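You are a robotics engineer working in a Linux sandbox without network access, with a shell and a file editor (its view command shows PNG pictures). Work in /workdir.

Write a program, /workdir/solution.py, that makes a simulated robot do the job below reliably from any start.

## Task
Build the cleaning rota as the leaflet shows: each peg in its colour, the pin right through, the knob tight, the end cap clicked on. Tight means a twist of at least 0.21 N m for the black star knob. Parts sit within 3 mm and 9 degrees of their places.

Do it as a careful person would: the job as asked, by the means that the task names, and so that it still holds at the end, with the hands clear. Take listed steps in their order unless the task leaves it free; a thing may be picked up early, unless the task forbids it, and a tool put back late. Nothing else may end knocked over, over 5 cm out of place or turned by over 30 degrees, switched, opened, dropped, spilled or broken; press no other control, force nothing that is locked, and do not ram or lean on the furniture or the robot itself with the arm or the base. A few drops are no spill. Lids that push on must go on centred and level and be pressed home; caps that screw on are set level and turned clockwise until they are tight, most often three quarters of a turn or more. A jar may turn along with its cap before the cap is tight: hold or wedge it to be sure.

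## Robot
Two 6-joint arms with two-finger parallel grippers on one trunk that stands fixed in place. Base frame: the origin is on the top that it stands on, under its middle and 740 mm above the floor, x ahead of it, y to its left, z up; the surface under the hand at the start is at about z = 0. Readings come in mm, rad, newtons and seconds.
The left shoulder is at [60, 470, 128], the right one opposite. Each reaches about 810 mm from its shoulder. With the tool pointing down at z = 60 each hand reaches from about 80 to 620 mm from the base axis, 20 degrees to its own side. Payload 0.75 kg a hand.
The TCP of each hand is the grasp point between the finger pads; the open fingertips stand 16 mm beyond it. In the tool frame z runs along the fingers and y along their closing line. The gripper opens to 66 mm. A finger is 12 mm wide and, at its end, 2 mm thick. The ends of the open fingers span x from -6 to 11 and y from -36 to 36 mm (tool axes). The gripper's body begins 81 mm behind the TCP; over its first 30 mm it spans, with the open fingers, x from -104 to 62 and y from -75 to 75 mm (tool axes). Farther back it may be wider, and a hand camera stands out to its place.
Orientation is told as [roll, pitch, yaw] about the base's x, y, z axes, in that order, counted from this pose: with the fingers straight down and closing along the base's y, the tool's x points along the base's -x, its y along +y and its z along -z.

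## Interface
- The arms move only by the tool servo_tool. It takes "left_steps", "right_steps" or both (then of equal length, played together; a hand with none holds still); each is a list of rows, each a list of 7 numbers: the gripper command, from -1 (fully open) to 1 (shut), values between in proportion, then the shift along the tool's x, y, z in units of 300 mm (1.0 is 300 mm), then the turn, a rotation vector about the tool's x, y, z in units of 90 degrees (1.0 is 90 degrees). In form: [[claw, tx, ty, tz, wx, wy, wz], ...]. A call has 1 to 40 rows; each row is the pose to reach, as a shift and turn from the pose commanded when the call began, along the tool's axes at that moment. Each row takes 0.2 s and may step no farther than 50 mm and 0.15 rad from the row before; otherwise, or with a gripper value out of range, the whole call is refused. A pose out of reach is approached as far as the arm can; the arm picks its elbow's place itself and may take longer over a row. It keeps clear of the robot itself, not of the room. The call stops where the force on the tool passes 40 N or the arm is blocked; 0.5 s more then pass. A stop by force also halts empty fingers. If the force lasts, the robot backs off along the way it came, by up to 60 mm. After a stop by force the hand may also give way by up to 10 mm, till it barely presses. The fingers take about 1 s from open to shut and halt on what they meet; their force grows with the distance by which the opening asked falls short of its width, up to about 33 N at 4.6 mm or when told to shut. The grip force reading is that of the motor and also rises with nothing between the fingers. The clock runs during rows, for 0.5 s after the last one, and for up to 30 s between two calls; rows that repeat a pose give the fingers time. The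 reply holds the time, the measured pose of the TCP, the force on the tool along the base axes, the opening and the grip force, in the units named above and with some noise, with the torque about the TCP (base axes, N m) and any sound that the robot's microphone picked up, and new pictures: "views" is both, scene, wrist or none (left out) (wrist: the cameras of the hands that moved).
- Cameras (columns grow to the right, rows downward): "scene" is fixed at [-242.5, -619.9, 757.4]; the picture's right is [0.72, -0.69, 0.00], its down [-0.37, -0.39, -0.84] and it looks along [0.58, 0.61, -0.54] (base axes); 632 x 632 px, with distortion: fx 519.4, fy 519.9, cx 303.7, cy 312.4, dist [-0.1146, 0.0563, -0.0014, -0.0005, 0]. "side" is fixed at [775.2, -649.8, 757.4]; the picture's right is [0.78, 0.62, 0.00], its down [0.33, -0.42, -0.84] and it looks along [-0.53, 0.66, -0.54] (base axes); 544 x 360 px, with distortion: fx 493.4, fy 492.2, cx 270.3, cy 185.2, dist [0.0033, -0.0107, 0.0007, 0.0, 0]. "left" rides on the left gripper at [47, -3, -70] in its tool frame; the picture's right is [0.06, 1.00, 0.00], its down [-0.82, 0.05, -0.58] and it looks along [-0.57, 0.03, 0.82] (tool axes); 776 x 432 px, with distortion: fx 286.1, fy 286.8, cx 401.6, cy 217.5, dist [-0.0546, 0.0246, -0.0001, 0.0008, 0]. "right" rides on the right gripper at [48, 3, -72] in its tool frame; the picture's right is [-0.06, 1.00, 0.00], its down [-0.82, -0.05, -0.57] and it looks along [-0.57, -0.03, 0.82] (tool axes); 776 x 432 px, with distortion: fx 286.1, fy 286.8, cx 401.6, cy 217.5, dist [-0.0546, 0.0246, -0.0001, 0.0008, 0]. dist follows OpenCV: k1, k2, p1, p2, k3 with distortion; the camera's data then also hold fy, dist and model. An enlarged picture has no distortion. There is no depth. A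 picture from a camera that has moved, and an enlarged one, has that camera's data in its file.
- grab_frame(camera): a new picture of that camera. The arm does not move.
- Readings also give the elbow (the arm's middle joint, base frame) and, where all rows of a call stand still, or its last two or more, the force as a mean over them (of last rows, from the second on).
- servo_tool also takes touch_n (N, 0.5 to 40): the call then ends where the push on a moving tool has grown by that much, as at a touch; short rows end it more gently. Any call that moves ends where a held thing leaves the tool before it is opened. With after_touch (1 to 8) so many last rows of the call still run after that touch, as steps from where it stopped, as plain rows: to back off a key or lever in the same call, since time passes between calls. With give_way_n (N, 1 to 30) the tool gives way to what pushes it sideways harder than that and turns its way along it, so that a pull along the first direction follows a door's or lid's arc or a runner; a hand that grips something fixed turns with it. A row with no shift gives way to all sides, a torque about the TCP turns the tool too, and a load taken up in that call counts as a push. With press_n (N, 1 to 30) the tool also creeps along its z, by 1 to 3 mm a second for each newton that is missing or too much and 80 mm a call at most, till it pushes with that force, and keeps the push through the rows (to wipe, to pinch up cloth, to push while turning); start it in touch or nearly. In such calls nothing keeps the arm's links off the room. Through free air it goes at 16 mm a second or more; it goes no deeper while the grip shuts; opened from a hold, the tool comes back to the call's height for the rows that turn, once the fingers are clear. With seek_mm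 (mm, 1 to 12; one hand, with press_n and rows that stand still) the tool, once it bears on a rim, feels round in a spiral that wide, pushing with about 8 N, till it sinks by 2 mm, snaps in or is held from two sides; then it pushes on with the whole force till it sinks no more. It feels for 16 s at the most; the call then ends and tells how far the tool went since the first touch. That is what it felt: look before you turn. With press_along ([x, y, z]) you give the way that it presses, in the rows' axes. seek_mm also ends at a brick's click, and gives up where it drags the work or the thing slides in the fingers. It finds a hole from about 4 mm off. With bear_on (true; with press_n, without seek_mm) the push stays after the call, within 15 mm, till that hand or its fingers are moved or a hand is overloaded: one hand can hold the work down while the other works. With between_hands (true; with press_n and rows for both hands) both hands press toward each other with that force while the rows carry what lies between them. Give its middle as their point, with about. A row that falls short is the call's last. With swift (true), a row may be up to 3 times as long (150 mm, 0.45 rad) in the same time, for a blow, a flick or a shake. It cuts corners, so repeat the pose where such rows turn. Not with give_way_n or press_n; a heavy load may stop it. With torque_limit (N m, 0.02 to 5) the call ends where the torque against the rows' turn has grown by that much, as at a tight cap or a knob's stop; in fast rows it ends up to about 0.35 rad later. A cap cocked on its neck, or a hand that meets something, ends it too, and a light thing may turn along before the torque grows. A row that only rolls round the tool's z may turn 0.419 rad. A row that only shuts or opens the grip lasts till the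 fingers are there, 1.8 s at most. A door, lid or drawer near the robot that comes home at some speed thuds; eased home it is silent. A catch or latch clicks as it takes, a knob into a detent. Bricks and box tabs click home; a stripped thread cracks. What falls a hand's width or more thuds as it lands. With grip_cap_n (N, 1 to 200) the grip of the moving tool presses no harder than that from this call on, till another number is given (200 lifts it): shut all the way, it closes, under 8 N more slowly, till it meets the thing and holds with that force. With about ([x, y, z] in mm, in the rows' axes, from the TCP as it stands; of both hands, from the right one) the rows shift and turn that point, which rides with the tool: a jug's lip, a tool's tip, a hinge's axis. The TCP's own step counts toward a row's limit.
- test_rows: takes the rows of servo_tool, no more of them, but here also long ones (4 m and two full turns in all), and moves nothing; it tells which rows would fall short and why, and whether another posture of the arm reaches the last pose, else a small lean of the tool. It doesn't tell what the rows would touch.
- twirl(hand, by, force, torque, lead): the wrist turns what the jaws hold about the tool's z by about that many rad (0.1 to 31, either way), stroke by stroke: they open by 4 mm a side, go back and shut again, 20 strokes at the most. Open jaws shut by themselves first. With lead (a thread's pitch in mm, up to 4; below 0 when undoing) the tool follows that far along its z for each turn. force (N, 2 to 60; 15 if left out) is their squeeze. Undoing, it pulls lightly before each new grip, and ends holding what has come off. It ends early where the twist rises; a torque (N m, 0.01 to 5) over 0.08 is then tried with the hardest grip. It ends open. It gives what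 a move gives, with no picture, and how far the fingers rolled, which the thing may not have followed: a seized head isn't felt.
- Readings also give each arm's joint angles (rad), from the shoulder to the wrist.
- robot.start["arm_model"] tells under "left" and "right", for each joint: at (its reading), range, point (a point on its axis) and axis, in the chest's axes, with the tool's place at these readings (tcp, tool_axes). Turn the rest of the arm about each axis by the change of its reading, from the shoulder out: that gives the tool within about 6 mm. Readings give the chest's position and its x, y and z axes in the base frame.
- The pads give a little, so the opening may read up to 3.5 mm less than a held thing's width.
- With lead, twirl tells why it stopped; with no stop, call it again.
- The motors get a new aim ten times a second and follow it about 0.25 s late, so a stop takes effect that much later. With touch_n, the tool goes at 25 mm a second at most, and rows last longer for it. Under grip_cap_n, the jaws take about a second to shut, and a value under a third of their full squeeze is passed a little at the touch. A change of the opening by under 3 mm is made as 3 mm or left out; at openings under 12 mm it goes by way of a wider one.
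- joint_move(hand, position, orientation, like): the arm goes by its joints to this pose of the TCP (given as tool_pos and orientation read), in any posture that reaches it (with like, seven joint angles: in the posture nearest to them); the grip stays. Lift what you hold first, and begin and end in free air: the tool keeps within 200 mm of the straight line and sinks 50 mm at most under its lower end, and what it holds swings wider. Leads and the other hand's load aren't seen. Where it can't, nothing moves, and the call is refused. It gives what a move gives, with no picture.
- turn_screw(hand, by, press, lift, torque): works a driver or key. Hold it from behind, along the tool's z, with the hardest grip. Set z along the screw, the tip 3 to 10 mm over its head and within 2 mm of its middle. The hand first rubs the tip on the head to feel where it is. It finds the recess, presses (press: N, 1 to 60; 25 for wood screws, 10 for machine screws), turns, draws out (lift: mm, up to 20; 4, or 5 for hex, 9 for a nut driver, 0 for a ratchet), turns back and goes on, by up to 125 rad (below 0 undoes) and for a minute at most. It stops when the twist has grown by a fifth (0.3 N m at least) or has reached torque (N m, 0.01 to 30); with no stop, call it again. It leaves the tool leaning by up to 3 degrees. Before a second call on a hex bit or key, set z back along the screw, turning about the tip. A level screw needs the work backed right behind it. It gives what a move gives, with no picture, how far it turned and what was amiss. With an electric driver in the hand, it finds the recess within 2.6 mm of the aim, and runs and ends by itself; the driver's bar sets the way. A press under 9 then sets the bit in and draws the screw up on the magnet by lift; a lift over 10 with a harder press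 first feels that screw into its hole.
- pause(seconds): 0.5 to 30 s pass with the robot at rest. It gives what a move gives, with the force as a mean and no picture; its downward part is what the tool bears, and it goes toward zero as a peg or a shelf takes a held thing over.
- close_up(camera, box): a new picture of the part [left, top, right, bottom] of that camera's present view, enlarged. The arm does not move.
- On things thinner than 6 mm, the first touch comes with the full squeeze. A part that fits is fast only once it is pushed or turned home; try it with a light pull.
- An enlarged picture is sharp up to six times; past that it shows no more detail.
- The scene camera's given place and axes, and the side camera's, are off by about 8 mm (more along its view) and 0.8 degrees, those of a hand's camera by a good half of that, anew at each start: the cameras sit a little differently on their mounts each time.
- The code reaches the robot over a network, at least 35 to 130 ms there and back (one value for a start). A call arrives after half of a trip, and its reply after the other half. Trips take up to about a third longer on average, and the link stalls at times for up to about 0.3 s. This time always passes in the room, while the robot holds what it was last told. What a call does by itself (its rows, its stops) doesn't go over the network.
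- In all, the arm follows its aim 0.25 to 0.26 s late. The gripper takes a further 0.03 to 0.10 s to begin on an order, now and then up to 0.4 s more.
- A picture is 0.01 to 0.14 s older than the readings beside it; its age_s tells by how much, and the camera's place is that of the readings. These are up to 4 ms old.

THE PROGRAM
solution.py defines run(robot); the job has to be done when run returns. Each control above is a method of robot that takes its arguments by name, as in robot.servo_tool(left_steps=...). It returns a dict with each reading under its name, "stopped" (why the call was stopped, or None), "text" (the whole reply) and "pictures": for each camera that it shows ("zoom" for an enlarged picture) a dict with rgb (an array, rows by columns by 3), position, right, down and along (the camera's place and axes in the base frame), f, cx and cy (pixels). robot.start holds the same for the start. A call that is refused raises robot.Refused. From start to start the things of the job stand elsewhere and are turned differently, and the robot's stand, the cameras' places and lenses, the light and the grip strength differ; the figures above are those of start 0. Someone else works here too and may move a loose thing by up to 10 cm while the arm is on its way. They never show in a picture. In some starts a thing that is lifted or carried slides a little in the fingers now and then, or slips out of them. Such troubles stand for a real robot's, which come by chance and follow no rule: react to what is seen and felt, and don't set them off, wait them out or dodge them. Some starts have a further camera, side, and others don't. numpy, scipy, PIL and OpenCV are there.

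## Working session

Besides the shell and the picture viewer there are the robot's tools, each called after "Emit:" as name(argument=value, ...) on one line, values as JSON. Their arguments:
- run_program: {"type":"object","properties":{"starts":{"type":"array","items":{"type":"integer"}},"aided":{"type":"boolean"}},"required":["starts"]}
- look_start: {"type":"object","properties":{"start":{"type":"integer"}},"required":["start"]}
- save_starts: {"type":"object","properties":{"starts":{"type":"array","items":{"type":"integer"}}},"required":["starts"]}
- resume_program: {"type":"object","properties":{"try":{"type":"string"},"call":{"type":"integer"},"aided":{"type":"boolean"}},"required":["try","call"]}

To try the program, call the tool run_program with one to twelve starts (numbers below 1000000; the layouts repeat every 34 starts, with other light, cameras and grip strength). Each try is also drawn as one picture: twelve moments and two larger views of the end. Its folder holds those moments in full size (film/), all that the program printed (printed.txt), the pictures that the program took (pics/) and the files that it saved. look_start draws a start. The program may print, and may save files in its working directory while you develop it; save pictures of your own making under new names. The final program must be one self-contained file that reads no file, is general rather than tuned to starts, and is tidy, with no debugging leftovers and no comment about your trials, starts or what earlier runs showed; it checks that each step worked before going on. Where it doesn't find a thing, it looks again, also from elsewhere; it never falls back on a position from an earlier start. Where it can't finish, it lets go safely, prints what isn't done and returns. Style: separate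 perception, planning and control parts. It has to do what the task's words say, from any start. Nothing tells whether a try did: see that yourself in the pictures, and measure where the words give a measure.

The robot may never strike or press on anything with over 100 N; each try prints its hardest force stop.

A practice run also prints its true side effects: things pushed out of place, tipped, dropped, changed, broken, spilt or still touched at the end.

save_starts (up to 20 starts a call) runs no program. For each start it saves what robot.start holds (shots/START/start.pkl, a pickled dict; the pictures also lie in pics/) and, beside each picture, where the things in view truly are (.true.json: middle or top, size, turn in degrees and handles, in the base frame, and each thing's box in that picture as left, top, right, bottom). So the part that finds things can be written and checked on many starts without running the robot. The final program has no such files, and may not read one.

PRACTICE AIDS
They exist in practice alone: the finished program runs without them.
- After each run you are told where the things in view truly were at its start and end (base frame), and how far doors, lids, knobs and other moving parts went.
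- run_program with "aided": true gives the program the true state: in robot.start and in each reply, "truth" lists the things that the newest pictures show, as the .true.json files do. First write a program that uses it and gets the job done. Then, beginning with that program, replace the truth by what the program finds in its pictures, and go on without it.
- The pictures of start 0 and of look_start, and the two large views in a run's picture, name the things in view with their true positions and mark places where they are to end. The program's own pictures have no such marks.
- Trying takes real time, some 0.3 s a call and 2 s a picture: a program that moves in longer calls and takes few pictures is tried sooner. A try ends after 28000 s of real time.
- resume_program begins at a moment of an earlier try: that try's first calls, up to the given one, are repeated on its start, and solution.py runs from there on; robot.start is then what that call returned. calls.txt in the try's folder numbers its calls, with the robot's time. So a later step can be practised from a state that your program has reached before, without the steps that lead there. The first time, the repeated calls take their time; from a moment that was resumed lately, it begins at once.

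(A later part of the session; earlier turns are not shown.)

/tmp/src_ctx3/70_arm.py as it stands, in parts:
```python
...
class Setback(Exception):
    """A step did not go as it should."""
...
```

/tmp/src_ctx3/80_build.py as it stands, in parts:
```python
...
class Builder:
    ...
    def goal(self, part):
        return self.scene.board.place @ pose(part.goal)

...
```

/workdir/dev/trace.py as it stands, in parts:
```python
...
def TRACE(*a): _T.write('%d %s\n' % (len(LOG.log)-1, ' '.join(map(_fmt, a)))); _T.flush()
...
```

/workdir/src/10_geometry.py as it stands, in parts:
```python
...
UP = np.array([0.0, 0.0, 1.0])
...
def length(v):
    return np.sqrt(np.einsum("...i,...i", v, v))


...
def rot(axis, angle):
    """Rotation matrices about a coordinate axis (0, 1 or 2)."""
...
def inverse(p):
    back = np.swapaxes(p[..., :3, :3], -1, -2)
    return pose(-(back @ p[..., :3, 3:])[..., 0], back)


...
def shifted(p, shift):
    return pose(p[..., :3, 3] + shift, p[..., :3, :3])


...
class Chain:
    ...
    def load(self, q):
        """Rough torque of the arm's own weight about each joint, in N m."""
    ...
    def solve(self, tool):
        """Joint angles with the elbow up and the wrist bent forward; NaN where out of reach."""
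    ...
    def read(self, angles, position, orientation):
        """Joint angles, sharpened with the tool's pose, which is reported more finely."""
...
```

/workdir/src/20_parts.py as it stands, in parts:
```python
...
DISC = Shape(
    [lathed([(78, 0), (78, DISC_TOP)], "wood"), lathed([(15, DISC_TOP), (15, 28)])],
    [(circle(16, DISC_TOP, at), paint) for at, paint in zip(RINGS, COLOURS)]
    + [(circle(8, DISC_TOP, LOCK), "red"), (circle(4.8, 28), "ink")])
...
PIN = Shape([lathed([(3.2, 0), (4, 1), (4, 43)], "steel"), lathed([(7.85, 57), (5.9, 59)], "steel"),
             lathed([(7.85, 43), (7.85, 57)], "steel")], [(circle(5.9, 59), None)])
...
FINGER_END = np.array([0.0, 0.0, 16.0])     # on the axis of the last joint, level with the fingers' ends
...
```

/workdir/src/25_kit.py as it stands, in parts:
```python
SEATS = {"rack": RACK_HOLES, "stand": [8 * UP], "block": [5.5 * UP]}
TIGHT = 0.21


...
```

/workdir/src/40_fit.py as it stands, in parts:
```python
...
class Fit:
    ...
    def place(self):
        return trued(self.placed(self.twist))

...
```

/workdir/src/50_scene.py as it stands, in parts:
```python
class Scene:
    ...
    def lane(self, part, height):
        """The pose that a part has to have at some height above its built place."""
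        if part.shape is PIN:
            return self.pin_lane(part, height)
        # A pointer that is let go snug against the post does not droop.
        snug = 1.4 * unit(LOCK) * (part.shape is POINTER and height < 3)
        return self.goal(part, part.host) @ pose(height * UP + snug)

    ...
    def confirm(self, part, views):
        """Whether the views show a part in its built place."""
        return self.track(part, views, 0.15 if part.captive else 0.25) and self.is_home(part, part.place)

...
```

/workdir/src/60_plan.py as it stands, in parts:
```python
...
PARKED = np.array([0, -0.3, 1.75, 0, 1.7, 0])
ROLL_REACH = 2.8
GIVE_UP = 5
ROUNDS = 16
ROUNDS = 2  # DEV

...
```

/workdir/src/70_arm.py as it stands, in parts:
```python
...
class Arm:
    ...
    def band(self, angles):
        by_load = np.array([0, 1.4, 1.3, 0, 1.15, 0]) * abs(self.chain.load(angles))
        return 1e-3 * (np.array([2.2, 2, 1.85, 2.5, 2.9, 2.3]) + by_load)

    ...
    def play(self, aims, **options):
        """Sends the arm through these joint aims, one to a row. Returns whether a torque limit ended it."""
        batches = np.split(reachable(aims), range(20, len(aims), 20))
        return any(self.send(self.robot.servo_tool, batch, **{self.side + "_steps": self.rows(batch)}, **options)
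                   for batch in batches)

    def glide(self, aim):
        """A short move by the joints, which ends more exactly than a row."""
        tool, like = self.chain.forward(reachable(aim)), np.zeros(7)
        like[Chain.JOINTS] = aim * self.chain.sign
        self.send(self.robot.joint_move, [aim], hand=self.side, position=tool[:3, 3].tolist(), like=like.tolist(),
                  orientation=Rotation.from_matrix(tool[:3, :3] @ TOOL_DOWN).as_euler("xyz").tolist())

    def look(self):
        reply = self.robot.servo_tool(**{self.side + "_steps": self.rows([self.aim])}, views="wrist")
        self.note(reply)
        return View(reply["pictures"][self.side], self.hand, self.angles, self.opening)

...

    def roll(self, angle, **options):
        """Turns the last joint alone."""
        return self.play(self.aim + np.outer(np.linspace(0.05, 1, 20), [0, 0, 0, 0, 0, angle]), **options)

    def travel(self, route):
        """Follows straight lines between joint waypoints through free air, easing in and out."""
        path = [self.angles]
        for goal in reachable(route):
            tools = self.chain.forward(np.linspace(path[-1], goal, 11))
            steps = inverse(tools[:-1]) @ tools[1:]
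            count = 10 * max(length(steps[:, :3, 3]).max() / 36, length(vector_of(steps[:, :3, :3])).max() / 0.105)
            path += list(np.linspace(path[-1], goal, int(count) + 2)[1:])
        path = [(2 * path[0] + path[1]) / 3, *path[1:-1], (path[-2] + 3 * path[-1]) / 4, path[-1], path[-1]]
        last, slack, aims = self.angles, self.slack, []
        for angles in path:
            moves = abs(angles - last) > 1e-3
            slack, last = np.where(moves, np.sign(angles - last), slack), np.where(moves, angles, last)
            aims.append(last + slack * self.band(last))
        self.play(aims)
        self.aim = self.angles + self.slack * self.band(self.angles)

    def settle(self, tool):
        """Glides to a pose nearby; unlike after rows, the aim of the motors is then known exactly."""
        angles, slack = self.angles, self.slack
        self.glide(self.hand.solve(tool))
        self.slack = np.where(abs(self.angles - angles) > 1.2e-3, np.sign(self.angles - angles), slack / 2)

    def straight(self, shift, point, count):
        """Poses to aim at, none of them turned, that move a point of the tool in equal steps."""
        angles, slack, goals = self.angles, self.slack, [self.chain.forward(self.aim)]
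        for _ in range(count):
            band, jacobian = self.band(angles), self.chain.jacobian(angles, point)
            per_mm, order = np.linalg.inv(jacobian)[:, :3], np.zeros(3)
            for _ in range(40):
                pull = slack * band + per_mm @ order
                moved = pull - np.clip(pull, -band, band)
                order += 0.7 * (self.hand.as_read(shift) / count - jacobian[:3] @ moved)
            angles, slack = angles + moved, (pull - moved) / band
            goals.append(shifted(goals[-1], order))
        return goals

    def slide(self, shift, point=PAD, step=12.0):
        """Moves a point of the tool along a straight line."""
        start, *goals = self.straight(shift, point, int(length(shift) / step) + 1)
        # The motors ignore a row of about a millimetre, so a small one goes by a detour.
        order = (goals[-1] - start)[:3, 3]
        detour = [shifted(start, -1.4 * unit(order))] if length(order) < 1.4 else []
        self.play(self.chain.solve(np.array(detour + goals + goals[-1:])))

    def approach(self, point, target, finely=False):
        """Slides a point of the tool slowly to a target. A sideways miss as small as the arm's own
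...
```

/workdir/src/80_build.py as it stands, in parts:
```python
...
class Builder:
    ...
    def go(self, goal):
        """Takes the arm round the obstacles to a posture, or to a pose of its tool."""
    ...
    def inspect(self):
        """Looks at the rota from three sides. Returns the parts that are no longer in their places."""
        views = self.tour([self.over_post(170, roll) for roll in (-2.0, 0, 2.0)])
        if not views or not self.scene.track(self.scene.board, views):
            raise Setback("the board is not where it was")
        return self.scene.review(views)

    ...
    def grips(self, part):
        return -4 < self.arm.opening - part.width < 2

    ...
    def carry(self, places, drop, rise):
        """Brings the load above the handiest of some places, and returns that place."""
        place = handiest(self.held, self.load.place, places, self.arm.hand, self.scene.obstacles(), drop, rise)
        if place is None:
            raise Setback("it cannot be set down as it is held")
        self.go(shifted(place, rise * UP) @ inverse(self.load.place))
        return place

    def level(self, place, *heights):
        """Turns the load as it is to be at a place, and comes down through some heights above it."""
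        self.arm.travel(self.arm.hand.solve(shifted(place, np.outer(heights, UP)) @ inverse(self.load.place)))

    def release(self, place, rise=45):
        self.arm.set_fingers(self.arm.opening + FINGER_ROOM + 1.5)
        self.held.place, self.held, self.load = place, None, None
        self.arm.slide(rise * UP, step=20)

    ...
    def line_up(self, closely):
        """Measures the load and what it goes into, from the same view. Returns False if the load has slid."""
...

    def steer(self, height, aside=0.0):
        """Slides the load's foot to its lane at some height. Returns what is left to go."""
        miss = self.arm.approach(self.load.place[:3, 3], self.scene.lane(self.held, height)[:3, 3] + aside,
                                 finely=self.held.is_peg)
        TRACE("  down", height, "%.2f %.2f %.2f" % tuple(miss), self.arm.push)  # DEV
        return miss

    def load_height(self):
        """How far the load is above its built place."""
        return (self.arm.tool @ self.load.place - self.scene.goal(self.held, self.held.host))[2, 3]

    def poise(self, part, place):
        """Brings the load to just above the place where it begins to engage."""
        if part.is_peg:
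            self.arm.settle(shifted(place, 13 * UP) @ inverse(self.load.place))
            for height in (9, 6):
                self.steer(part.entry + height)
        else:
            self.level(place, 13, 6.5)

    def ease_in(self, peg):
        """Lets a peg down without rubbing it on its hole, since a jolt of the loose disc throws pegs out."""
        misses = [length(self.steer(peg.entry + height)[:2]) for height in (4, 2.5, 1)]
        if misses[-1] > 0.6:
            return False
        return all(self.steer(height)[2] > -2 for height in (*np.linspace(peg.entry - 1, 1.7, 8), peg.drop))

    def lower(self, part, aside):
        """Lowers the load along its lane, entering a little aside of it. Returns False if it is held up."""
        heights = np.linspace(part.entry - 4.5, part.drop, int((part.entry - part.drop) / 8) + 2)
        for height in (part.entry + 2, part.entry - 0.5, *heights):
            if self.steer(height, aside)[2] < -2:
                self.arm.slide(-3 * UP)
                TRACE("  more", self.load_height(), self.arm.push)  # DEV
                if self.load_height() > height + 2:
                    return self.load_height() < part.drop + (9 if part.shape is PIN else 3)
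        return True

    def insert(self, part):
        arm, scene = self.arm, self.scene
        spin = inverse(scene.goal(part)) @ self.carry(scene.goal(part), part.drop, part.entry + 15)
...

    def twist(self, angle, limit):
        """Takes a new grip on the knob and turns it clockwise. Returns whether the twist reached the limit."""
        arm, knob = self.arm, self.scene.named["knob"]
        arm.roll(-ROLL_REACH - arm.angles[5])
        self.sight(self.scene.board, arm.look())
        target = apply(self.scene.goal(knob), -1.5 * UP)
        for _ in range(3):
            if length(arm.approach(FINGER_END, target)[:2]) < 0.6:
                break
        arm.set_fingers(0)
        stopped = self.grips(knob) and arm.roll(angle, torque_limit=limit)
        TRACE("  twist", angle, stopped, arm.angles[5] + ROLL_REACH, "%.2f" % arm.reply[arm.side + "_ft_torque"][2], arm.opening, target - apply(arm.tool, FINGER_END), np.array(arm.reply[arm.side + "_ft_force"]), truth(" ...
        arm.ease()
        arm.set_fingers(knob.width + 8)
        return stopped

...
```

Emit:
resume_program(try="021_start0", call=410, aided=true)

```text
start 0: the program ran to its end; ended at 1999 s after 1211 calls; force stops 0; side effects: none; picture: runs/028_start0/film.png
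truly, at the start (base frame, mm): rota board middle [328.0, 367.0, 55.0], turned -89.0 degrees; flat spacer middle [160.0, -46.0, 4.0], turned -175.0 degrees; rota disc middle [236.0, 622.0, 14.0], turned -61.0 degrees; red room peg middle [321.0, 72.0, 26.0], turned -90.0 degrees; orange room peg middle [369.0, 118.0, 26.0], turned -90.0 degrees; yellow room peg middle [321.0, 164.0, 26.0], turned -90.0 degrees; green room peg middle [333.0, -40.0, 20.0], turned 119.0 degrees; blue room peg middle [369.0, 72.0, 26.0], turned -90.0 degrees; purple room peg middle [267.0, 210.0, 20.0], turned 39.0 degrees; black room peg middle [320.0, 207.0, 20.0], turned 96.0 degrees; white room peg middle [369.0, 26.0, 26.0], turned -90.0 degrees; red pointer middle [430.0, 675.0, 4.0], turned -118.0 degrees; lock pin middle [415.0, -35.0, 7.0], turned 80.0 degrees; tall collar middle [251.0, 167.0, 10.0], turned -4.0 degrees; title plate middle [430.0, 124.0, 31.0], turned -90.0 degrees; black star knob middle [226.0, 53.0, 8.0], turned 11.0 degrees
truly, at the end (base frame, mm): rota board middle [329.0, 366.0, 55.0], turned -89.0 degrees; rota disc middle [319.0, 366.0, 40.0], turned -89.0 degrees; red room peg middle [434.0, 266.0, 29.0], turned 172.0 degrees; orange room peg middle [320.0, 254.0, 29.0], turned 145.0 degrees; yellow room peg middle [298.0, 311.0, 42.0], turned 81.0 degrees; green room peg middle [147.0, 290.0, 11.0], turned -29.0 degrees; blue room peg middle [265.0, 386.0, 42.0], turned -143.0 degrees; purple room peg middle [185.0, 562.0, 20.0], turned -4.0 degrees; black room peg middle [341.0, 420.0, 42.0], turned -178.0 degrees; white room peg middle [372.0, 390.0, 42.0], turned -31.0 degrees; red pointer middle [295.0, 366.0, 56.0], turned -90.0 degrees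; lock pin middle [287.0, 366.0, 48.0], turned -101.0 degrees; tall collar middle [251.0, 167.0, 10.0], turned -4.0 degrees; title plate middle [430.0, 124.0, 31.0], turned -90.0 degrees; black star knob middle [226.0, 53.0, 8.0], turned 11.0 degrees; end cap middle [409.0, 588.0, 8.0], turned 82.0 degrees
```

```bash
cd /workdir && grep -v -e 'track' -e 'held' -e zoom -e '^ ' -e down -e shut runs/028_start0/trace.txt | cut -c1-170 | sed 's/ PEG left//' | tr '\n' '|'; echo; grep down runs/028_start0/trace.txt | head -44 | awk '{printf "%s:%s,%s,%s ",$3,$4,$5,$6}'
```

```text
22 RED 0.0|58 GREEN 0.0|95 WHITE -0.0|131 BLUE -15.0|167 ORANGE -0.0|203 PURPLE -0.0|239 BLACK -0.0|275 YELLOW -0.0|311 RED 0.0|347 GREEN 0.0|383 WHITE -0.0|420 BLUE -15.0|456 ORANGE 0.0|503 PURPLE -0.0|539 BLACK -0.0|586 YELLOW 0.0|633 RED 0.0|669 GREEN 0.0|706 WHITE 0.0|743 BLUE -15.0|779 ORANGE -0.0|815 PURPLE -0.0|851 BLACK 0.0|887 YELLOW 0.0|894 KICK take 19.8 46.3 ['red-17', 'ora!', 'gre!', 'blu-38', 'pur!', 'bla77', 'whi16'] disc 319 367 40 y-92 t0 purple 204 535 27 y35 t90|895 KICK out 19.4 50.3 ['blu-44', 'whi-18'] disc 319 366 41 y-90 t3 purple 185 562 20 y-4 t180|896 KICK out 19.4 52.6 ['bla25', 'whi-9'] disc 319 366 40 y-91 t0 purple 185 562 20 y-4 t180|923 WHITE -0.0|959 BLUE -15.0|995 BLACK -0.0|1031 YELLOW -0.0|1067 WHITE 0.0|1103 BLUE -15.0|1139 BLACK 0.0|1175 YELLOW -0.0|1211 END cpu 56 mem 321|
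25:-0.02,0.77,0.67 22:-0.26,0.80,-0.77 20:-0.25,-0.22,-0.57 18.5:-0.08,-0.22,0.26 17:0.02,-0.08,-0.17 15.0:-0.13,-0.13,-0.12 13.1:-0.27,-0.07,0.33 11.2:0.43,0.22,-0.36 9.3:0.15,0.10,0.31 7.4:-0.15,0.22,0.05 5.5:-0.23,-0.18,0.17 3.6:-0.31,0.06,-0.20 1.7:0.01,-0.12,0.26 0.8:0.07,0.02,-0.35 25:-0.57,0.18,-0.19 22:-0.39,0.19,-1.10 20:-0.04,-0.24,-0.09 18.5:0.02,-0.32,-0.34 17:-0.13,-0.46,0.48 15.0:-0.23,0.31,-0.02 13.1:0.55,0.09,0.05 11.2:-0.09,-0.16,-0.46 9.3:0.16,-0.34,0.33 7.4:-0.00,-0.28,0.12 5.5:-0.64,0.20,-0.44 3.6:0.18,-0.10,-0.09 1.7:-0.29,0.15,0.28 0.8:0.74,-0.33,0.66 25:-0.95,0.63,-0.66 22:-0.05,0.25,-0.52 20:0.04,-0.18,0.10 18.5:-0.26,-0.17,-0.05 17:-0.25,-0.32,-0.35 15.0:0.24,0.53,0.16 13.1:0.15,-0.32,0.61 11.2:-0.12,-0.31,-0.68 9.3:-0.14,-0.14,0.02 7.4:0.02,-0.21,0.43 5.5:0.49,0.58,-0.32 3.6:-0.26,0.35,0.26 1.7:0.30,-0.13,-0.45 0.8:-0.10,0.14,-0.00 25:-1.67,1.75,-1.13 22:-0.02,0.49,-0.45 
```

```bash
cd /workdir && python3 - <<'E'
import numpy as np
np.set_printoptions(precision=2,suppress=True,linewidth=200)
R=[list(map(float,l.split()[2:6])) for l in open('runs/028_start0/trace.txt') if ' down ' in l]
R=np.array(R);E=np.array([R[i-13:i+1] for i in np.flatnonzero(R[:,0]==0.8)])
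print(E[0,:,0]);print(E[:,:,1:].mean(0).T);print(E[:,:,1:].std(0).T)
D=E[:,5:,1:]
for lag in (1,2,3): print(lag,(D[:,lag:]*D[:,:-lag]).mean((0,1))/(D**2).mean((0,1)))
E
grep -A12 '^31[0-9] RED' runs/028_start0/trace.txt | cut -c1-150; grep -c SLID runs/028_start0/trace.txt; grep -c FAR runs/028_start0/trace.txt
```

```text
[25.  22.  20.  18.5 17.  15.  13.1 11.2  9.3  7.4  5.5  3.6  1.7  0.8]
[[ 0.1   0.04 -0.07  0.03 -0.02  0.05 -0.   -0.05 -0.02  0.08  0.07  0.02  0.03  0.04]
 [ 0.05  0.14  0.05  0.01  0.01 -0.03 -0.04  0.03  0.01 -0.01  0.03  0.03  0.01 -0.01]
 [ 0.19 -0.19 -0.17  0.03 -0.04 -0.05  0.06 -0.13 -0.01  0.05 -0.   -0.   -0.02  0.07]]
[[0.81 0.47 0.33 0.37 0.29 0.4  0.35 0.35 0.32 0.3  0.34 0.29 0.32 0.38]
 [0.62 0.4  0.3  0.33 0.24 0.26 0.21 0.23 0.17 0.23 0.18 0.18 0.21 0.17]
 [1.09 0.59 0.42 0.37 0.3  0.38 0.32 0.33 0.33 0.35 0.41 0.29 0.31 0.38]]
1 [-0.04  0.15 -0.29]
2 [-0.2  -0.1  -0.19]
3 [-0.18 -0.2   0.02]
311 RED PEG left 0.0
313   track red peg  #124 s0.55 v0.59 [-0.3 0.2 0 0 0 0]
318   shut 19.4 [-0.8 0.3 -0.8] [0.8 -0.2 0.8]
325   held #125 s0.77 v0.41 [0.1 -0.3 0.1 -0.2 0.5 0] or #126 s0.77 v0.41 [0.1 -0.3 0.1 -0.1 0.5 0]
327   held #127 s0.72 v0.41 [-0.1 0 0.2 -0.2 -0.1 0] or #128 s0.73 v0.42 [-0.3 0 0.4 -0.2 -0.1 0]
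327   track board  #129 s0.79 v0.19 [-0.1 -0.1 -0.2 0 0 0]
327   track disc  #130 s0.63 v0.31 [0.0 -0.2 0 -0.1 0.1 -0.4]
329   down 25 1.11 0.06 0.51 4.5
330   down 22 0.37 0.35 0.13 4.9
332   held #131 s0.74 v0.41 [0.0 0.1 0 -0.2 0 0] or #132 s0.74 v0.41 [0.1 0.1 -0.1 -0.2 0 0]
332    zoom #133 s0.77 v0.87 [0.2 0 -0.3 0 0 0.1]
332   track board  #134 s0.80 v0.18 [0.0 0 0.1 0 0 0]
332   track disc  #135 s0.61 v0.29 [0.1 0 0 0 0.2 0.1]
0
0
```

```bash
cd /workdir && python3 - <<'E'
p='src/80_build.py';s=open(p).read()
s=s.replace('''        arm.roll(-ROLL_REACH - arm.angles[5])
''','''        if lobes := (arm.angles[5] + ROLL_REACH + 0.15) // LOBE:
            arm.roll(-lobes * LOBE)
''')
s=s.replace("arm.roll(angle, torque_limit=limit)","arm.roll(min(angle, ROLL_REACH - arm.angles[5]), torque_limit=limit)")
open(p,'w').write(s)
p='src/60_plan.py';s=open(p).read()
s=s.replace("ROLL_REACH = 2.8","ROLL_REACH = 3.5 * LOBE")
open(p,'w').write(s)
p='src/25_kit.py';s=open(p).read()
s=s.replace("TIGHT = 0.21\n","TIGHT = 0.21            # N m\nLOBE = np.pi / 4        # from one grip on the star knob to the next\n")
open(p,'w').write(s)
E
cd dev; python3 resume.py 028_start0:22; cd ..; bash dev/build.sh dev/trace.py dev/xlib.py dev/res.py
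```

```text
028_start0:22 ['432 738.1 s servo_tool']
1952 solution.py
```

Emit:
resume_program(try="028_start0", call=432, aided=true)

```text
start 0: the program ran to its end; ended at 1090 s after 207 calls; force stops 0; side effects: none; picture: runs/029_start0/film.png
truly, at the start (base frame, mm): rota board middle [328.0, 367.0, 55.0], turned -89.0 degrees; flat spacer middle [160.0, -46.0, 4.0], turned -175.0 degrees; rota disc middle [236.0, 622.0, 14.0], turned -61.0 degrees; red room peg middle [321.0, 72.0, 26.0], turned -90.0 degrees; orange room peg middle [369.0, 118.0, 26.0], turned -90.0 degrees; yellow room peg middle [321.0, 164.0, 26.0], turned -90.0 degrees; green room peg middle [333.0, -40.0, 20.0], turned 119.0 degrees; blue room peg middle [369.0, 72.0, 26.0], turned -90.0 degrees; purple room peg middle [267.0, 210.0, 20.0], turned 39.0 degrees; black room peg middle [320.0, 207.0, 20.0], turned 96.0 degrees; white room peg middle [369.0, 26.0, 26.0], turned -90.0 degrees; red pointer middle [430.0, 675.0, 4.0], turned -118.0 degrees; lock pin middle [415.0, -35.0, 7.0], turned 80.0 degrees; tall collar middle [251.0, 167.0, 10.0], turned -4.0 degrees; title plate middle [430.0, 124.0, 31.0], turned -90.0 degrees; black star knob middle [226.0, 53.0, 8.0], turned 11.0 degrees
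truly, at the end (base frame, mm): rota board middle [322.0, 371.0, 55.0], turned -92.0 degrees; rota disc middle [312.0, 370.0, 40.0], turned -91.0 degrees; red room peg middle [366.0, 347.0, 41.0], turned -41.0 degrees; orange room peg middle [333.0, 316.0, 41.0], turned -75.0 degrees; yellow room peg middle [289.0, 317.0, 41.0], turned -117.0 degrees; green room peg middle [259.0, 349.0, 41.0], turned -152.0 degrees; blue room peg middle [260.0, 393.0, 41.0], turned -100.0 degrees; purple room peg middle [292.0, 425.0, 41.0], turned 44.0 degrees; black room peg middle [336.0, 423.0, 41.0], turned 147.0 degrees; white room peg middle [367.0, 391.0, 41.0], turned -8.0 degrees; red pointer middle [288.0, 372.0, 58.0], turned -92.0 degrees; lock pin middle [279.0, 372.0, 48.0], turned -104.0 degrees; tall collar middle [313.0, 370.0, 72.0], turned 57.0 degrees; title plate middle [435.0, 367.0, 41.0], turned -92.0 degrees; black star knob middle [312.0, 371.0, 89.0], turned 38.0 degrees; end cap middle [312.0, 371.0, 109.0], turned 52.0 degrees
The rota is built.
```

```bash
cd /workdir && grep -v -e 'track board' -e 'held' -e zoom -e '^ ' -e 'track .* peg' runs/029_start0/trace.txt | cut -c1-130
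```

```text
9   track spacer  #2 s0.00 v0.00 [0.0 0 0 0 0 0]
9   track disc  #3 s0.80 v1.82 [-0.1 0 0.4 0 -0.1 0]
9   track pointer  #4 s0.84 v1.92 [0.3 0.2 0.6 0.1 0.7 1.9]
9   track pin  #5 s0.67 v1.80 [0 0.5 -0.9 0.6 0.1 0.2]
9 COLLAR left 0.0 0.3  t759 cpu3
11   track collar  #13 s0.67 v1.00 [-0.1 -0.2 0 0 0 0]
16   shut 17.1 [0.5 0.7 0.7] [-0.1 0.2 -0.7]
24   down 50 0.39 0.93 -0.71 4.6
25   down 47.5 -0.53 1.01 -0.43 4.5
26   down 43.5 0.34 -0.86 0.04 5.1
27   down 36.9 -0.12 -0.66 0.33 3.6
28   down 30.3 0.17 0.31 -0.06 3.7
29   down 23.8 -0.30 0.38 -0.04 5.4
30   down 17.2 -0.30 0.46 -0.95 4.4
31   down 10.6 -0.62 0.36 0.94 4.6
32   down 4.0 0.20 0.20 0.30 4.6
35   track collar  #23 s0.65 v0.56 [0.1 -0.3 0.3 1.3 -0.8 -0.1]
35 KNOB left 0.0 0.2  t795 cpu4
37   track knob  #24 s0.62 v1.00 [-0.3 0.4 0.1 0 0 0]
42   shut 28.5 [-0.8 0.2 -0.4] [0.3 -0.9 0.4]
50   down 30 -0.81 0.08 -0.84 4.4
51   down 27.5 0.13 0.62 1.18 4.7
52   down 23.5 0.17 -0.09 -0.94 4.5
53   down 18.3 0.40 -0.19 -0.09 4.7
54   down 13.2 -0.68 0.29 1.16 5.5
55   down 8.0 -0.25 -0.03 -0.03 5.2
58   track knob  #34 s0.62 v0.82 [-0.3 0.3 6.5 0.2 0.4 0]
64   twist 5.5 False 5.5 0.01 25.5 [0.1 0 1.7] [0.9 -1.7 1.7] knob 318 367 96 y102 t0 board 328 367 55 y-89 t0
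71   twist 5.5 False 5.5 0.01 25.8 [1.3 -0.5 0.6] [-3.6 1.8 -1.5] knob 317 367 95 y148 t0 board 327 368 55 y-90 t0
78   twist 5.5 False 5.5 0.02 25.8 [1.0 -1.7 1.4] [-3.9 1.7 -2.0] knob 316 369 94 y-163 t0 board 326 369 55 y-91 t0
85   twist 5.5 False 5.5 0.04 25.1 [0.6 -0.8 0.5] [0.4 0.8 -2.6] knob 315 370 93 y-109 t0 board 325 370 56 y-91 t0
93   twist 5.5 False 5.4 -0.01 25.1 [2.1 -1.0 1.9] [2.1 -1.1 -1.0] knob 312 371 92 y-64 t0 board 322 371 55 y-92 t0
101   twist 5.5 False 5.4 0.07 26.6 [1.0 -0.3 -0.1] [-5.5 1.8 -0.2] knob 311 371 90 y-18 t0 board 321 371 55 y-92 t0
109 STOP stopped in row 20 (left hand): the torque grew by the amount asked; the commanded pose is now the measured one
109   twist 5.5 True 5.2 -0.27 26.6 [-0.7 -0.2 1.1] [0.4 1.6 -0.2] knob 312 371 89 y39 t0 board 322 371 55 y-92 t0
116 STOP stopped in row 5 (left hand): the torque grew by the amount asked; the commanded pose is now the measured one
116   twist 0.6 True 0.5 -0.04 27.0 [0.0 0.3 -0.5] [-0.2 0.4 0.4] knob 312 371 89 y38 t0 board 322 371 55 y-92 t0
122 STOP stopped in row 4 (left hand): the torque grew by the amount asked; the commanded pose is now the measured one
122   twist 0.5 True 0.5 -0.02 26.6 [0.5 -0.1 0.1] [-1.2 0.2 -0.8] knob 312 371 89 y38 t0 board 322 371 55 y-92 t0
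126   track knob  #44 s0.58 v0.82 [-0.2 -0.1 -0.8 0.3 0.5 0]
126 CAP left 0.0 0.2  t967 cpu7
128   track cap  #45 s0.90 v0.74 [0.0 0.2 0 0 0 0]
133   shut 14.8 [0.4 -0.1 -0.1] [-0.6 0 0]
141   down 10.5 0.12 -0.97 0.59 5.1
142   down 8.0 0.02 0.12 -0.78 4.8
143   down 4.0 0.41 0.41 0.33 4.9
144   down 1.5 0.25 0.45 -0.13 10.1
147   track cap  #55 s0.88 v0.74 [0.4 0 1.2 0.3 0.1 0.1]
153   press [0.1 -0.3 1.5] [0.2 -0.9 7.1]
154   press [0.3 -0.4 1.4] [-0.2 0.2 10.8]
155 SOUND snap
155   press [0.5 -0.5 0.4] [-4.2 0.7 14.9]
157 PLATE left 0.0 0.2  t1008 cpu8
159   track plate  #57 s0.69 v0.57 [-0.2 0 0 0 0 0]
164   shut 4.9 [0.2 0.1 -0.6] [0.1 0.4 -0.1]
171   down 12.0 0.14 0.07 -0.21 3.8
172   down 9.5 -0.77 0.18 -0.34 5.6
173   down 5.5 -1.21 0.33 -3.87 13.5
174   more 9.3 18.6
180   down 12.0 -0.65 0.45 -1.12 3.9
181   down 9.5 -0.72 0.10 -0.66 5.0
182   down 5.5 -1.92 0.71 -3.91 15.8
183   more 9.3 20.3
189   down 12.0 0.22 0.16 -0.04 3.7
190   down 9.5 0.04 0.27 -0.29 4.2
191   down 5.5 0.10 0.30 -0.71 3.4
192   down 3.2 -0.11 0.10 0.26 4.3
193   down 1.0 -0.09 -0.16 0.54 4.0
196   track plate  #78 s0.44 v0.92 [0.2 0.4 0.9 0.3 0.6 -0.1]
205   track spacer  #80 s0.00 v0.00 [0.0 0 0 0 0 0]
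205   track disc  #81 s0.79 v1.80 [0.0 0 0 0 -0.1 -0.1]
205   track pointer  #82 s0.80 v1.41 [0 -0.1 0.2 -7.1 0.7 -0.6]
205   track pin  #83 s0.67 v1.51 [-0.2 0.2 1.1 1.0 0.2 0.4]
205   track collar  #91 s0.00 v0.00 [0.0 0 0 0 0 0]
205   track knob  #92 s0.51 v2.09 [0 0.4 0.9 0.3 -0.1 0]
205   track cap  #93 s0.85 v2.22 [-0.7 0.2 -1.9 -1.1 0.2 -0.4]
205   track plate  #94 s0.77 v1.10 [-0.3 0.6 -1.9 -0.2 -1.1 -0.4]
207 END cpu 13 mem 180
```

View /workdir/runs/029_start0/film.png

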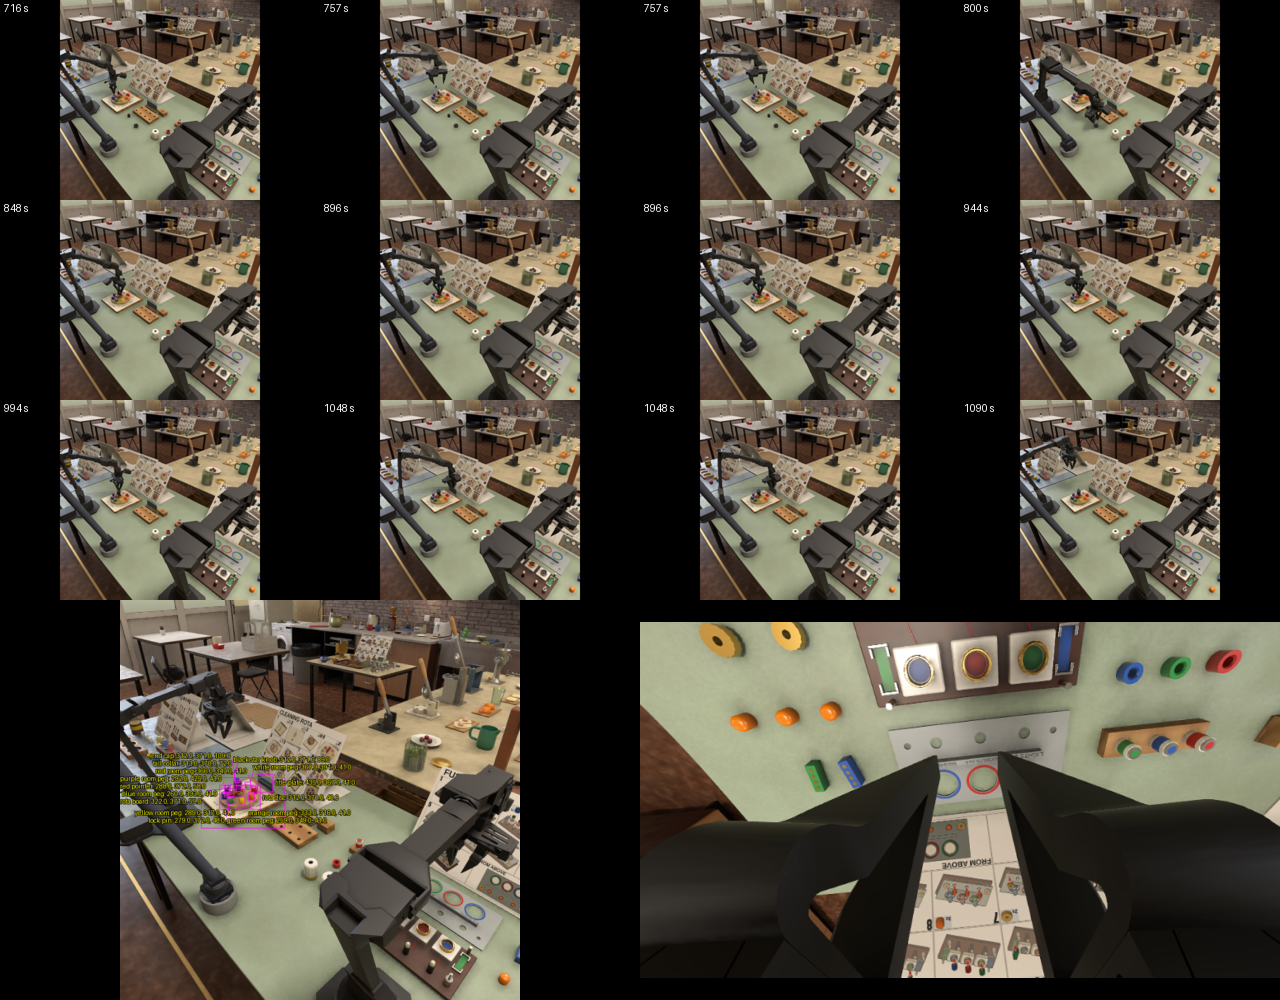

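```bash
cd /workdir/dev; python3 - <<'E'
import pickle,numpy as np
L=pickle.load(open('/workdir/runs/029_start0/log.pkl','rb'))
for n in list(range(86,95))+list(range(107,126)):
    name,kw,r,_=L[n];T={t['name'].split()[-1]:t for t in r['truth']}
    print(n,r['left_tool_pos'],round(r['left_joint angles'][6],2),r['left_width'],r['left_ft_torque'][2],kw.get('torque_limit',''),'k',T['knob']['yaw'],'b',T['board']['centre'][:2],T['board']['yaw'])
print(L[116][2]['text'][-300:]); print(T['knob'])
E
```

```text
86 [314.5, 368.9, 95.3] -2.72 25.1 0.03  k -110.0 b [324.0, 370.0] -91.0
87 [314.5, 368.9, 95.4] -2.72 36.9 0.07  k -110.0 b [324.0, 370.0] -91.0
88 [314.4, 369.2, 95.7] 2.77 36.9 -0.01  k -110.0 b [324.0, 370.0] -91.0
89 [314.5, 369.2, 95.8] 2.77 36.9 -0.03  k -110.0 b [324.0, 370.0] -91.0
90 [315.3, 368.9, 96.8] 2.78 36.9 -0.05  k -110.0 b [324.0, 370.0] -91.0
91 [314.5, 368.8, 96.2] 2.78 36.9 -0.05  k -110.0 b [324.0, 370.0] -91.0
92 [313.8, 368.4, 96.1] 2.78 25.5 0.04  k -110.0 b [324.0, 370.0] -91.0
93 [312.1, 369.5, 94.5] -2.7 25.1 -0.01 0.12 k -64.0 b [322.0, 371.0] -92.0
94 [311.9, 369.5, 94.3] -2.7 25.1 0.04  k -64.0 b [321.0, 371.0] -92.0
107 [311.5, 369.2, 96.2] 2.8 36.9 0.06  k -19.0 b [321.0, 371.0] -92.0
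108 [311.6, 369.2, 95.9] 2.8 26.6 0.05  k -19.0 b [321.0, 371.0] -92.0
109 [312.2, 369.4, 95.4] -2.47 26.6 -0.27 0.12 k 39.0 b [322.0, 371.0] -92.0
110 [312.2, 369.4, 95.4] -2.46 26.6 -0.26  k 39.0 b [322.0, 371.0] -92.0
111 [312.0, 369.2, 95.4] -2.44 36.9 -0.06  k 39.0 b [322.0, 371.0] -92.0
112 [312.1, 369.7, 95.3] 2.28 36.9 0.01  k 39.0 b [322.0, 371.0] -92.0
113 [312.1, 369.7, 95.3] 2.28 36.9 -0.01  k 39.0 b [322.0, 371.0] -92.0
114 [312.7, 369.0, 96.9] 2.28 36.9 0.05  k 39.0 b [322.0, 371.0] -92.0
115 [312.3, 368.7, 96.9] 2.28 27.0 -0.05  k 39.0 b [322.0, 371.0] -92.0
116 [312.4, 368.7, 96.9] 2.21 27.0 -0.04 0.32 k 38.0 b [322.0, 371.0] -92.0
117 [312.4, 368.7, 96.9] 2.22 26.6 -0.01  k 38.0 b [322.0, 371.0] -92.0
118 [311.8, 368.8, 97.0] 2.22 36.9 -0.05  k 38.0 b [322.0, 371.0] -92.0
119 [311.8, 368.7, 97.1] 2.22 36.9 -0.04  k 38.0 b [322.0, 371.0] -92.0
120 [312.3, 369.4, 97.0] 2.22 36.9 -0.03  k 38.0 b [322.0, 371.0] -92.0
121 [311.9, 369.4, 96.4] 2.22 26.6 0.04  k 38.0 b [322.0, 371.0] -92.0
122 [311.9, 369.4, 96.4] 2.2 26.6 -0.02 0.22999999999999998 k 38.0 b [322.0, 371.0] -92.0
123 [311.9, 369.4, 96.4] 2.2 26.6 -0.02  k 38.0 b [322.0, 371.0] -92.0
124 [311.4, 369.4, 96.5] 2.2 36.9 -0.06  k 38.0 b [322.0, 371.0] -92.0
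125 [311.4, 369.6, 144.1] 2.2 36.9 0.02  k 38.0 b [322.0, 371.0] -92.0
lbow: [29.1, -469.1, 432.0]
left joints allow a turn about the tool's z of: [5.236, -0.698]
chest position: [0.1, -0.1, 127.9]
chest axes: [[1.0, 0.0, 0.0], [0.0, 1.0, 0.0], [0.0, 0.0, 1.0]]
stopped in row 5 (left hand): the torque grew by the amount asked; the commanded pose is now the measured one
{'name': 'black star knob', 'centre': [312.0, 371.0, 89.0], 'size': [30.0, 30.0, 15.0], 'yaw': 38.0, 'tilt': 0, 'foot_top_z': [82.0, 97.0]}
```

```bash
cd /workdir/dev && python3 - <<'E'
import pickle,numpy as np
np.set_printoptions(precision=1,suppress=True,linewidth=200)
L=pickle.load(open('/workdir/runs/028_start0/log.pkl','rb'))
D=np.array([np.r_[np.subtract(r['left_tool_pos'],kw['position']),1e3*np.subtract(r['left_orientation'],kw['orientation'])] for n,kw,r,_ in L if n=='joint_move'])
print(D.mean(0),D.std(0),abs(D).max(0))
E
sed -n 1,60p ../src/30_views.py
```

```text
[-1.1  0.6 -0.9 -1.7  6.3 -0.7] [0.9 0.9 1.1 3.5 3.5 3.1] [ 5.7  4.   5.4 18.3 26.2  9.1]

# ======================================================================================
# Perception: hand cameras and their calibration
# ======================================================================================

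class HandModel:
    """Where a hand and its camera truly are for given joint readings."""

    SPREAD = np.r_[np.radians([1, 0.5, 0.5, 2.5, 1.5, 2.5]), np.radians([0, 0.02, 0.05, 0.1, 0.1, 0]),
                   3, 3, 6, np.radians([0.35, 0.35, 0.35]), 2, 2, 1, np.radians([0.4, 0.4, 0])]

    def __init__(self, chain, mount):
        self.chain, self.given_mount = chain, mount
        self.adjust(np.zeros(len(self.SPREAD)))

    def adjust(self, errors):
        """Takes the errors of joints, sag, camera mount and arm base, in units of SPREAD."""
        self.errors = errors
        self.offset, self.sag, shift, turn, slide, lean = np.split(errors * self.SPREAD, [6, 12, 15, 18, 21])
        self.mount = self.given_mount @ pose(shift, rot_of(turn))
        self.base = turned(pose(slide), rot_of(lean), self.chain.shoulder)

    def tool(self, angles):
        return self.base @ self.chain.forward(angles + self.offset + self.sag * self.chain.load(angles))

    def camera(self, angles):
        return self.tool(angles) @ self.mount

    def as_read(self, shift):
        """A true shift, in the axes that the readings are given in."""
        return shift @ self.base[:3, :3] @ rot(2, self.offset[0])

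    def solve(self, tool):
        angles = self.chain.solve(inverse(self.base) @ tool) - self.offset
        return angles - self.sag * self.chain.load(angles)


class View:
    """One undistorted picture of a hand's camera, with the readings it was taken at."""

    def __init__(self, picture, hand, read, opening):
        self.hand, self.read, self.opening, self.exposure = hand, read, opening, 1.0
        self.focal = np.array([picture["f"], picture.get("fy", picture["f"])])
        self.centre = np.array([picture["cx"], picture["cy"]]) - 0.5
        self.rgb = np.ascontiguousarray(picture["rgb"], np.uint8)
        self.size = np.array(self.rgb.shape[1::-1])
        if picture.get("dist") is not None:
            lens = np.vstack([np.c_[np.diag(self.focal), self.centre], UP])
            maps = cv2.initUndistortRectifyMap(lens, np.array(picture["dist"], float), None, lens,
                                               tuple(self.size), cv2.CV_32FC1)
            self.rgb = cv2.remap(self.rgb, *maps, cv2.INTER_CUBIC, borderMode=cv2.BORDER_REPLICATE)
        self.locate()

    def locate(self):
        self.tool = self.hand.tool(self.read)
        self.camera = self.tool @ self.hand.mount
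        self.eye = self.camera[:3, 3]
        fingers = self.cover(apply(self.tool, finger_pieces(self.opening)))
        self.free = cv2.dilate(fingers, None, iterations=int(2 + self.focal[0] / 200)) == 0
        self.free[[0, 1, -2, -1]] = self.free[:, [0, 1, -2, -1]] = False
```

```bash
cd /workdir && python3 - <<'E'
p='src/70_arm.py';s=open(p).read()
a=s.index("    def settle(");b=s.index("    def straight(")
s=s[:a]+'''    def settle(self, first, second):
        """Glides to a pose nearby, which shows how far the joints trail their aim, and then exactly to another."""
        angles, slack = self.angles, self.slack
        self.glide(self.hand.solve(first))
        self.slack = np.where(abs(self.angles - angles) > 1.2e-3, np.sign(self.angles - angles), slack / 2)
        miss = self.hand.solve(second) - self.angles
        self.glide(self.aim + miss + (np.sign(miss) - self.slack) * self.band(self.angles))

'''+s[b:]
a=s.index("    def roll(");b=s.index("    def travel(")
s=s[:a]+'''    def roll(self, angle, sink=0.0, **options):
        """Turns the last joint, while the tool sinks by so much."""
        aims = self.chain.solve(np.array(self.straight(-sink * UP, FINGER_END, 20)[1:]))
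        return self.play(aims + np.outer(np.linspace(0.05, 1, 20), [0, 0, 0, 0, 0, angle]), **options)

'''+s[b:]
open(p,'w').write(s)
p='src/80_build.py';s=open(p).read()
a=s.index("    def steer(");b=s.index("    def twist(")
s=s[:a]+'''    def steer(self, height, aside=0.0):
        """Brings the load's foot to its lane at some height. Returns what is left to go."""
        part = self.held
        miss = self.arm.approach(self.load.place[:3, 3], self.scene.lane(part, height)[:3, 3] + aside,
                                 finely=part.is_peg or height > part.entry - 2)
        TRACE("  down", height, "%.2f %.2f %.2f" % tuple(miss), self.arm.push)  # DEV
        return miss

    def load_height(self):
        """How far the load is above its built place."""
        return (self.arm.tool @ self.load.place - self.scene.goal(self.held, self.held.host))[2, 3]

    def poise(self, part, spin, aside):
        """Brings the load to just above where it begins to engage. Returns whether it is centred there."""
        if not self.line_up(closely=False):
            return False
        mouth = self.scene.lane(part, part.entry) @ spin @ inverse(self.load.place)
        self.arm.settle(shifted(mouth, 13 * UP), shifted(mouth, 8.5 * UP))
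        self.steer(part.entry + 6)
        if not self.line_up(closely=part.shape is not DISC):
            return False
        misses = (length(self.steer(part.entry + height, aside)[:2]) for height in (4, 2.5, 1.2, 0.5))
        return any(miss < 0.6 for miss in itertools.islice(misses, 2, None))

    def lower(self, part, aside):
        """Lowers the load along its lane. Returns False if it is held up. A peg goes in small
        steps, so as not to rub on its hole, since a jolt of the loose disc throws the others out."""
        step = 2 if part.is_peg else 8
        heights = np.linspace(part.entry - 3.5, part.drop + 1.5, int((part.entry - part.drop - 5) / step) + 2)
        for height in (part.entry - 1.2, *heights, part.drop):
            if self.steer(height, aside)[2] < -2:
                if not part.is_peg:
                    self.arm.slide(-3 * UP)
                TRACE("  more", self.load_height(), self.arm.push)  # DEV
                if self.load_height() > height + 2:
                    return self.load_height() < part.drop + (9 if part.shape is PIN else 3)
        return True

    def insert(self, part):
        arm, scene = self.arm, self.scene
        spin = inverse(scene.goal(part)) @ self.carry(scene.goal(part), part.drop, part.entry + 15)
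        for attempt in range(8):
            aside = rot(2, 2.4 * attempt)[0] * (attempt > 2)
            if self.poise(part, spin, aside) and self.lower(part, aside):
                break
            arm.slide((part.entry + 15 - self.load_height()) * UP)
            self.level(scene.lane(part, part.entry) @ spin, 24, 17)
        else:
            raise Setback("it does not go in")
        self.release(scene.goal(part, part.host), max(45, part.entry - part.drop + 15))
        part.built = True
        if not scene.confirm(part, [arm.look()]) and self.inspect():
            raise Setback("it is not in its place")

'''+s[b:]
s=s.replace('''        stopped = self.grips(knob) and arm.roll(min(angle, ROLL_REACH - arm.angles[5]), torque_limit=limit)
''','''        angle = min(angle, ROLL_REACH - arm.angles[5])
        stopped = self.grips(knob) and arm.roll(angle, THREAD * angle, torque_limit=limit)
''')
open(p,'w').write(s)
p='src/25_kit.py';s=open(p).read()
s=s.replace("LOBE =","THREAD = 0.2            # mm that the knob sinks per rad\nLOBE =")
open(p,'w').write(s)
p='src/60_plan.py';s=open(p).read()
s=s.replace("ROUNDS = 2  # DEV","ROUNDS = 4  # DEV")
open(p,'w').write(s)
E
bash dev/build.sh dev/trace.py dev/xlib.py
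```

```text
1954 solution.py
```

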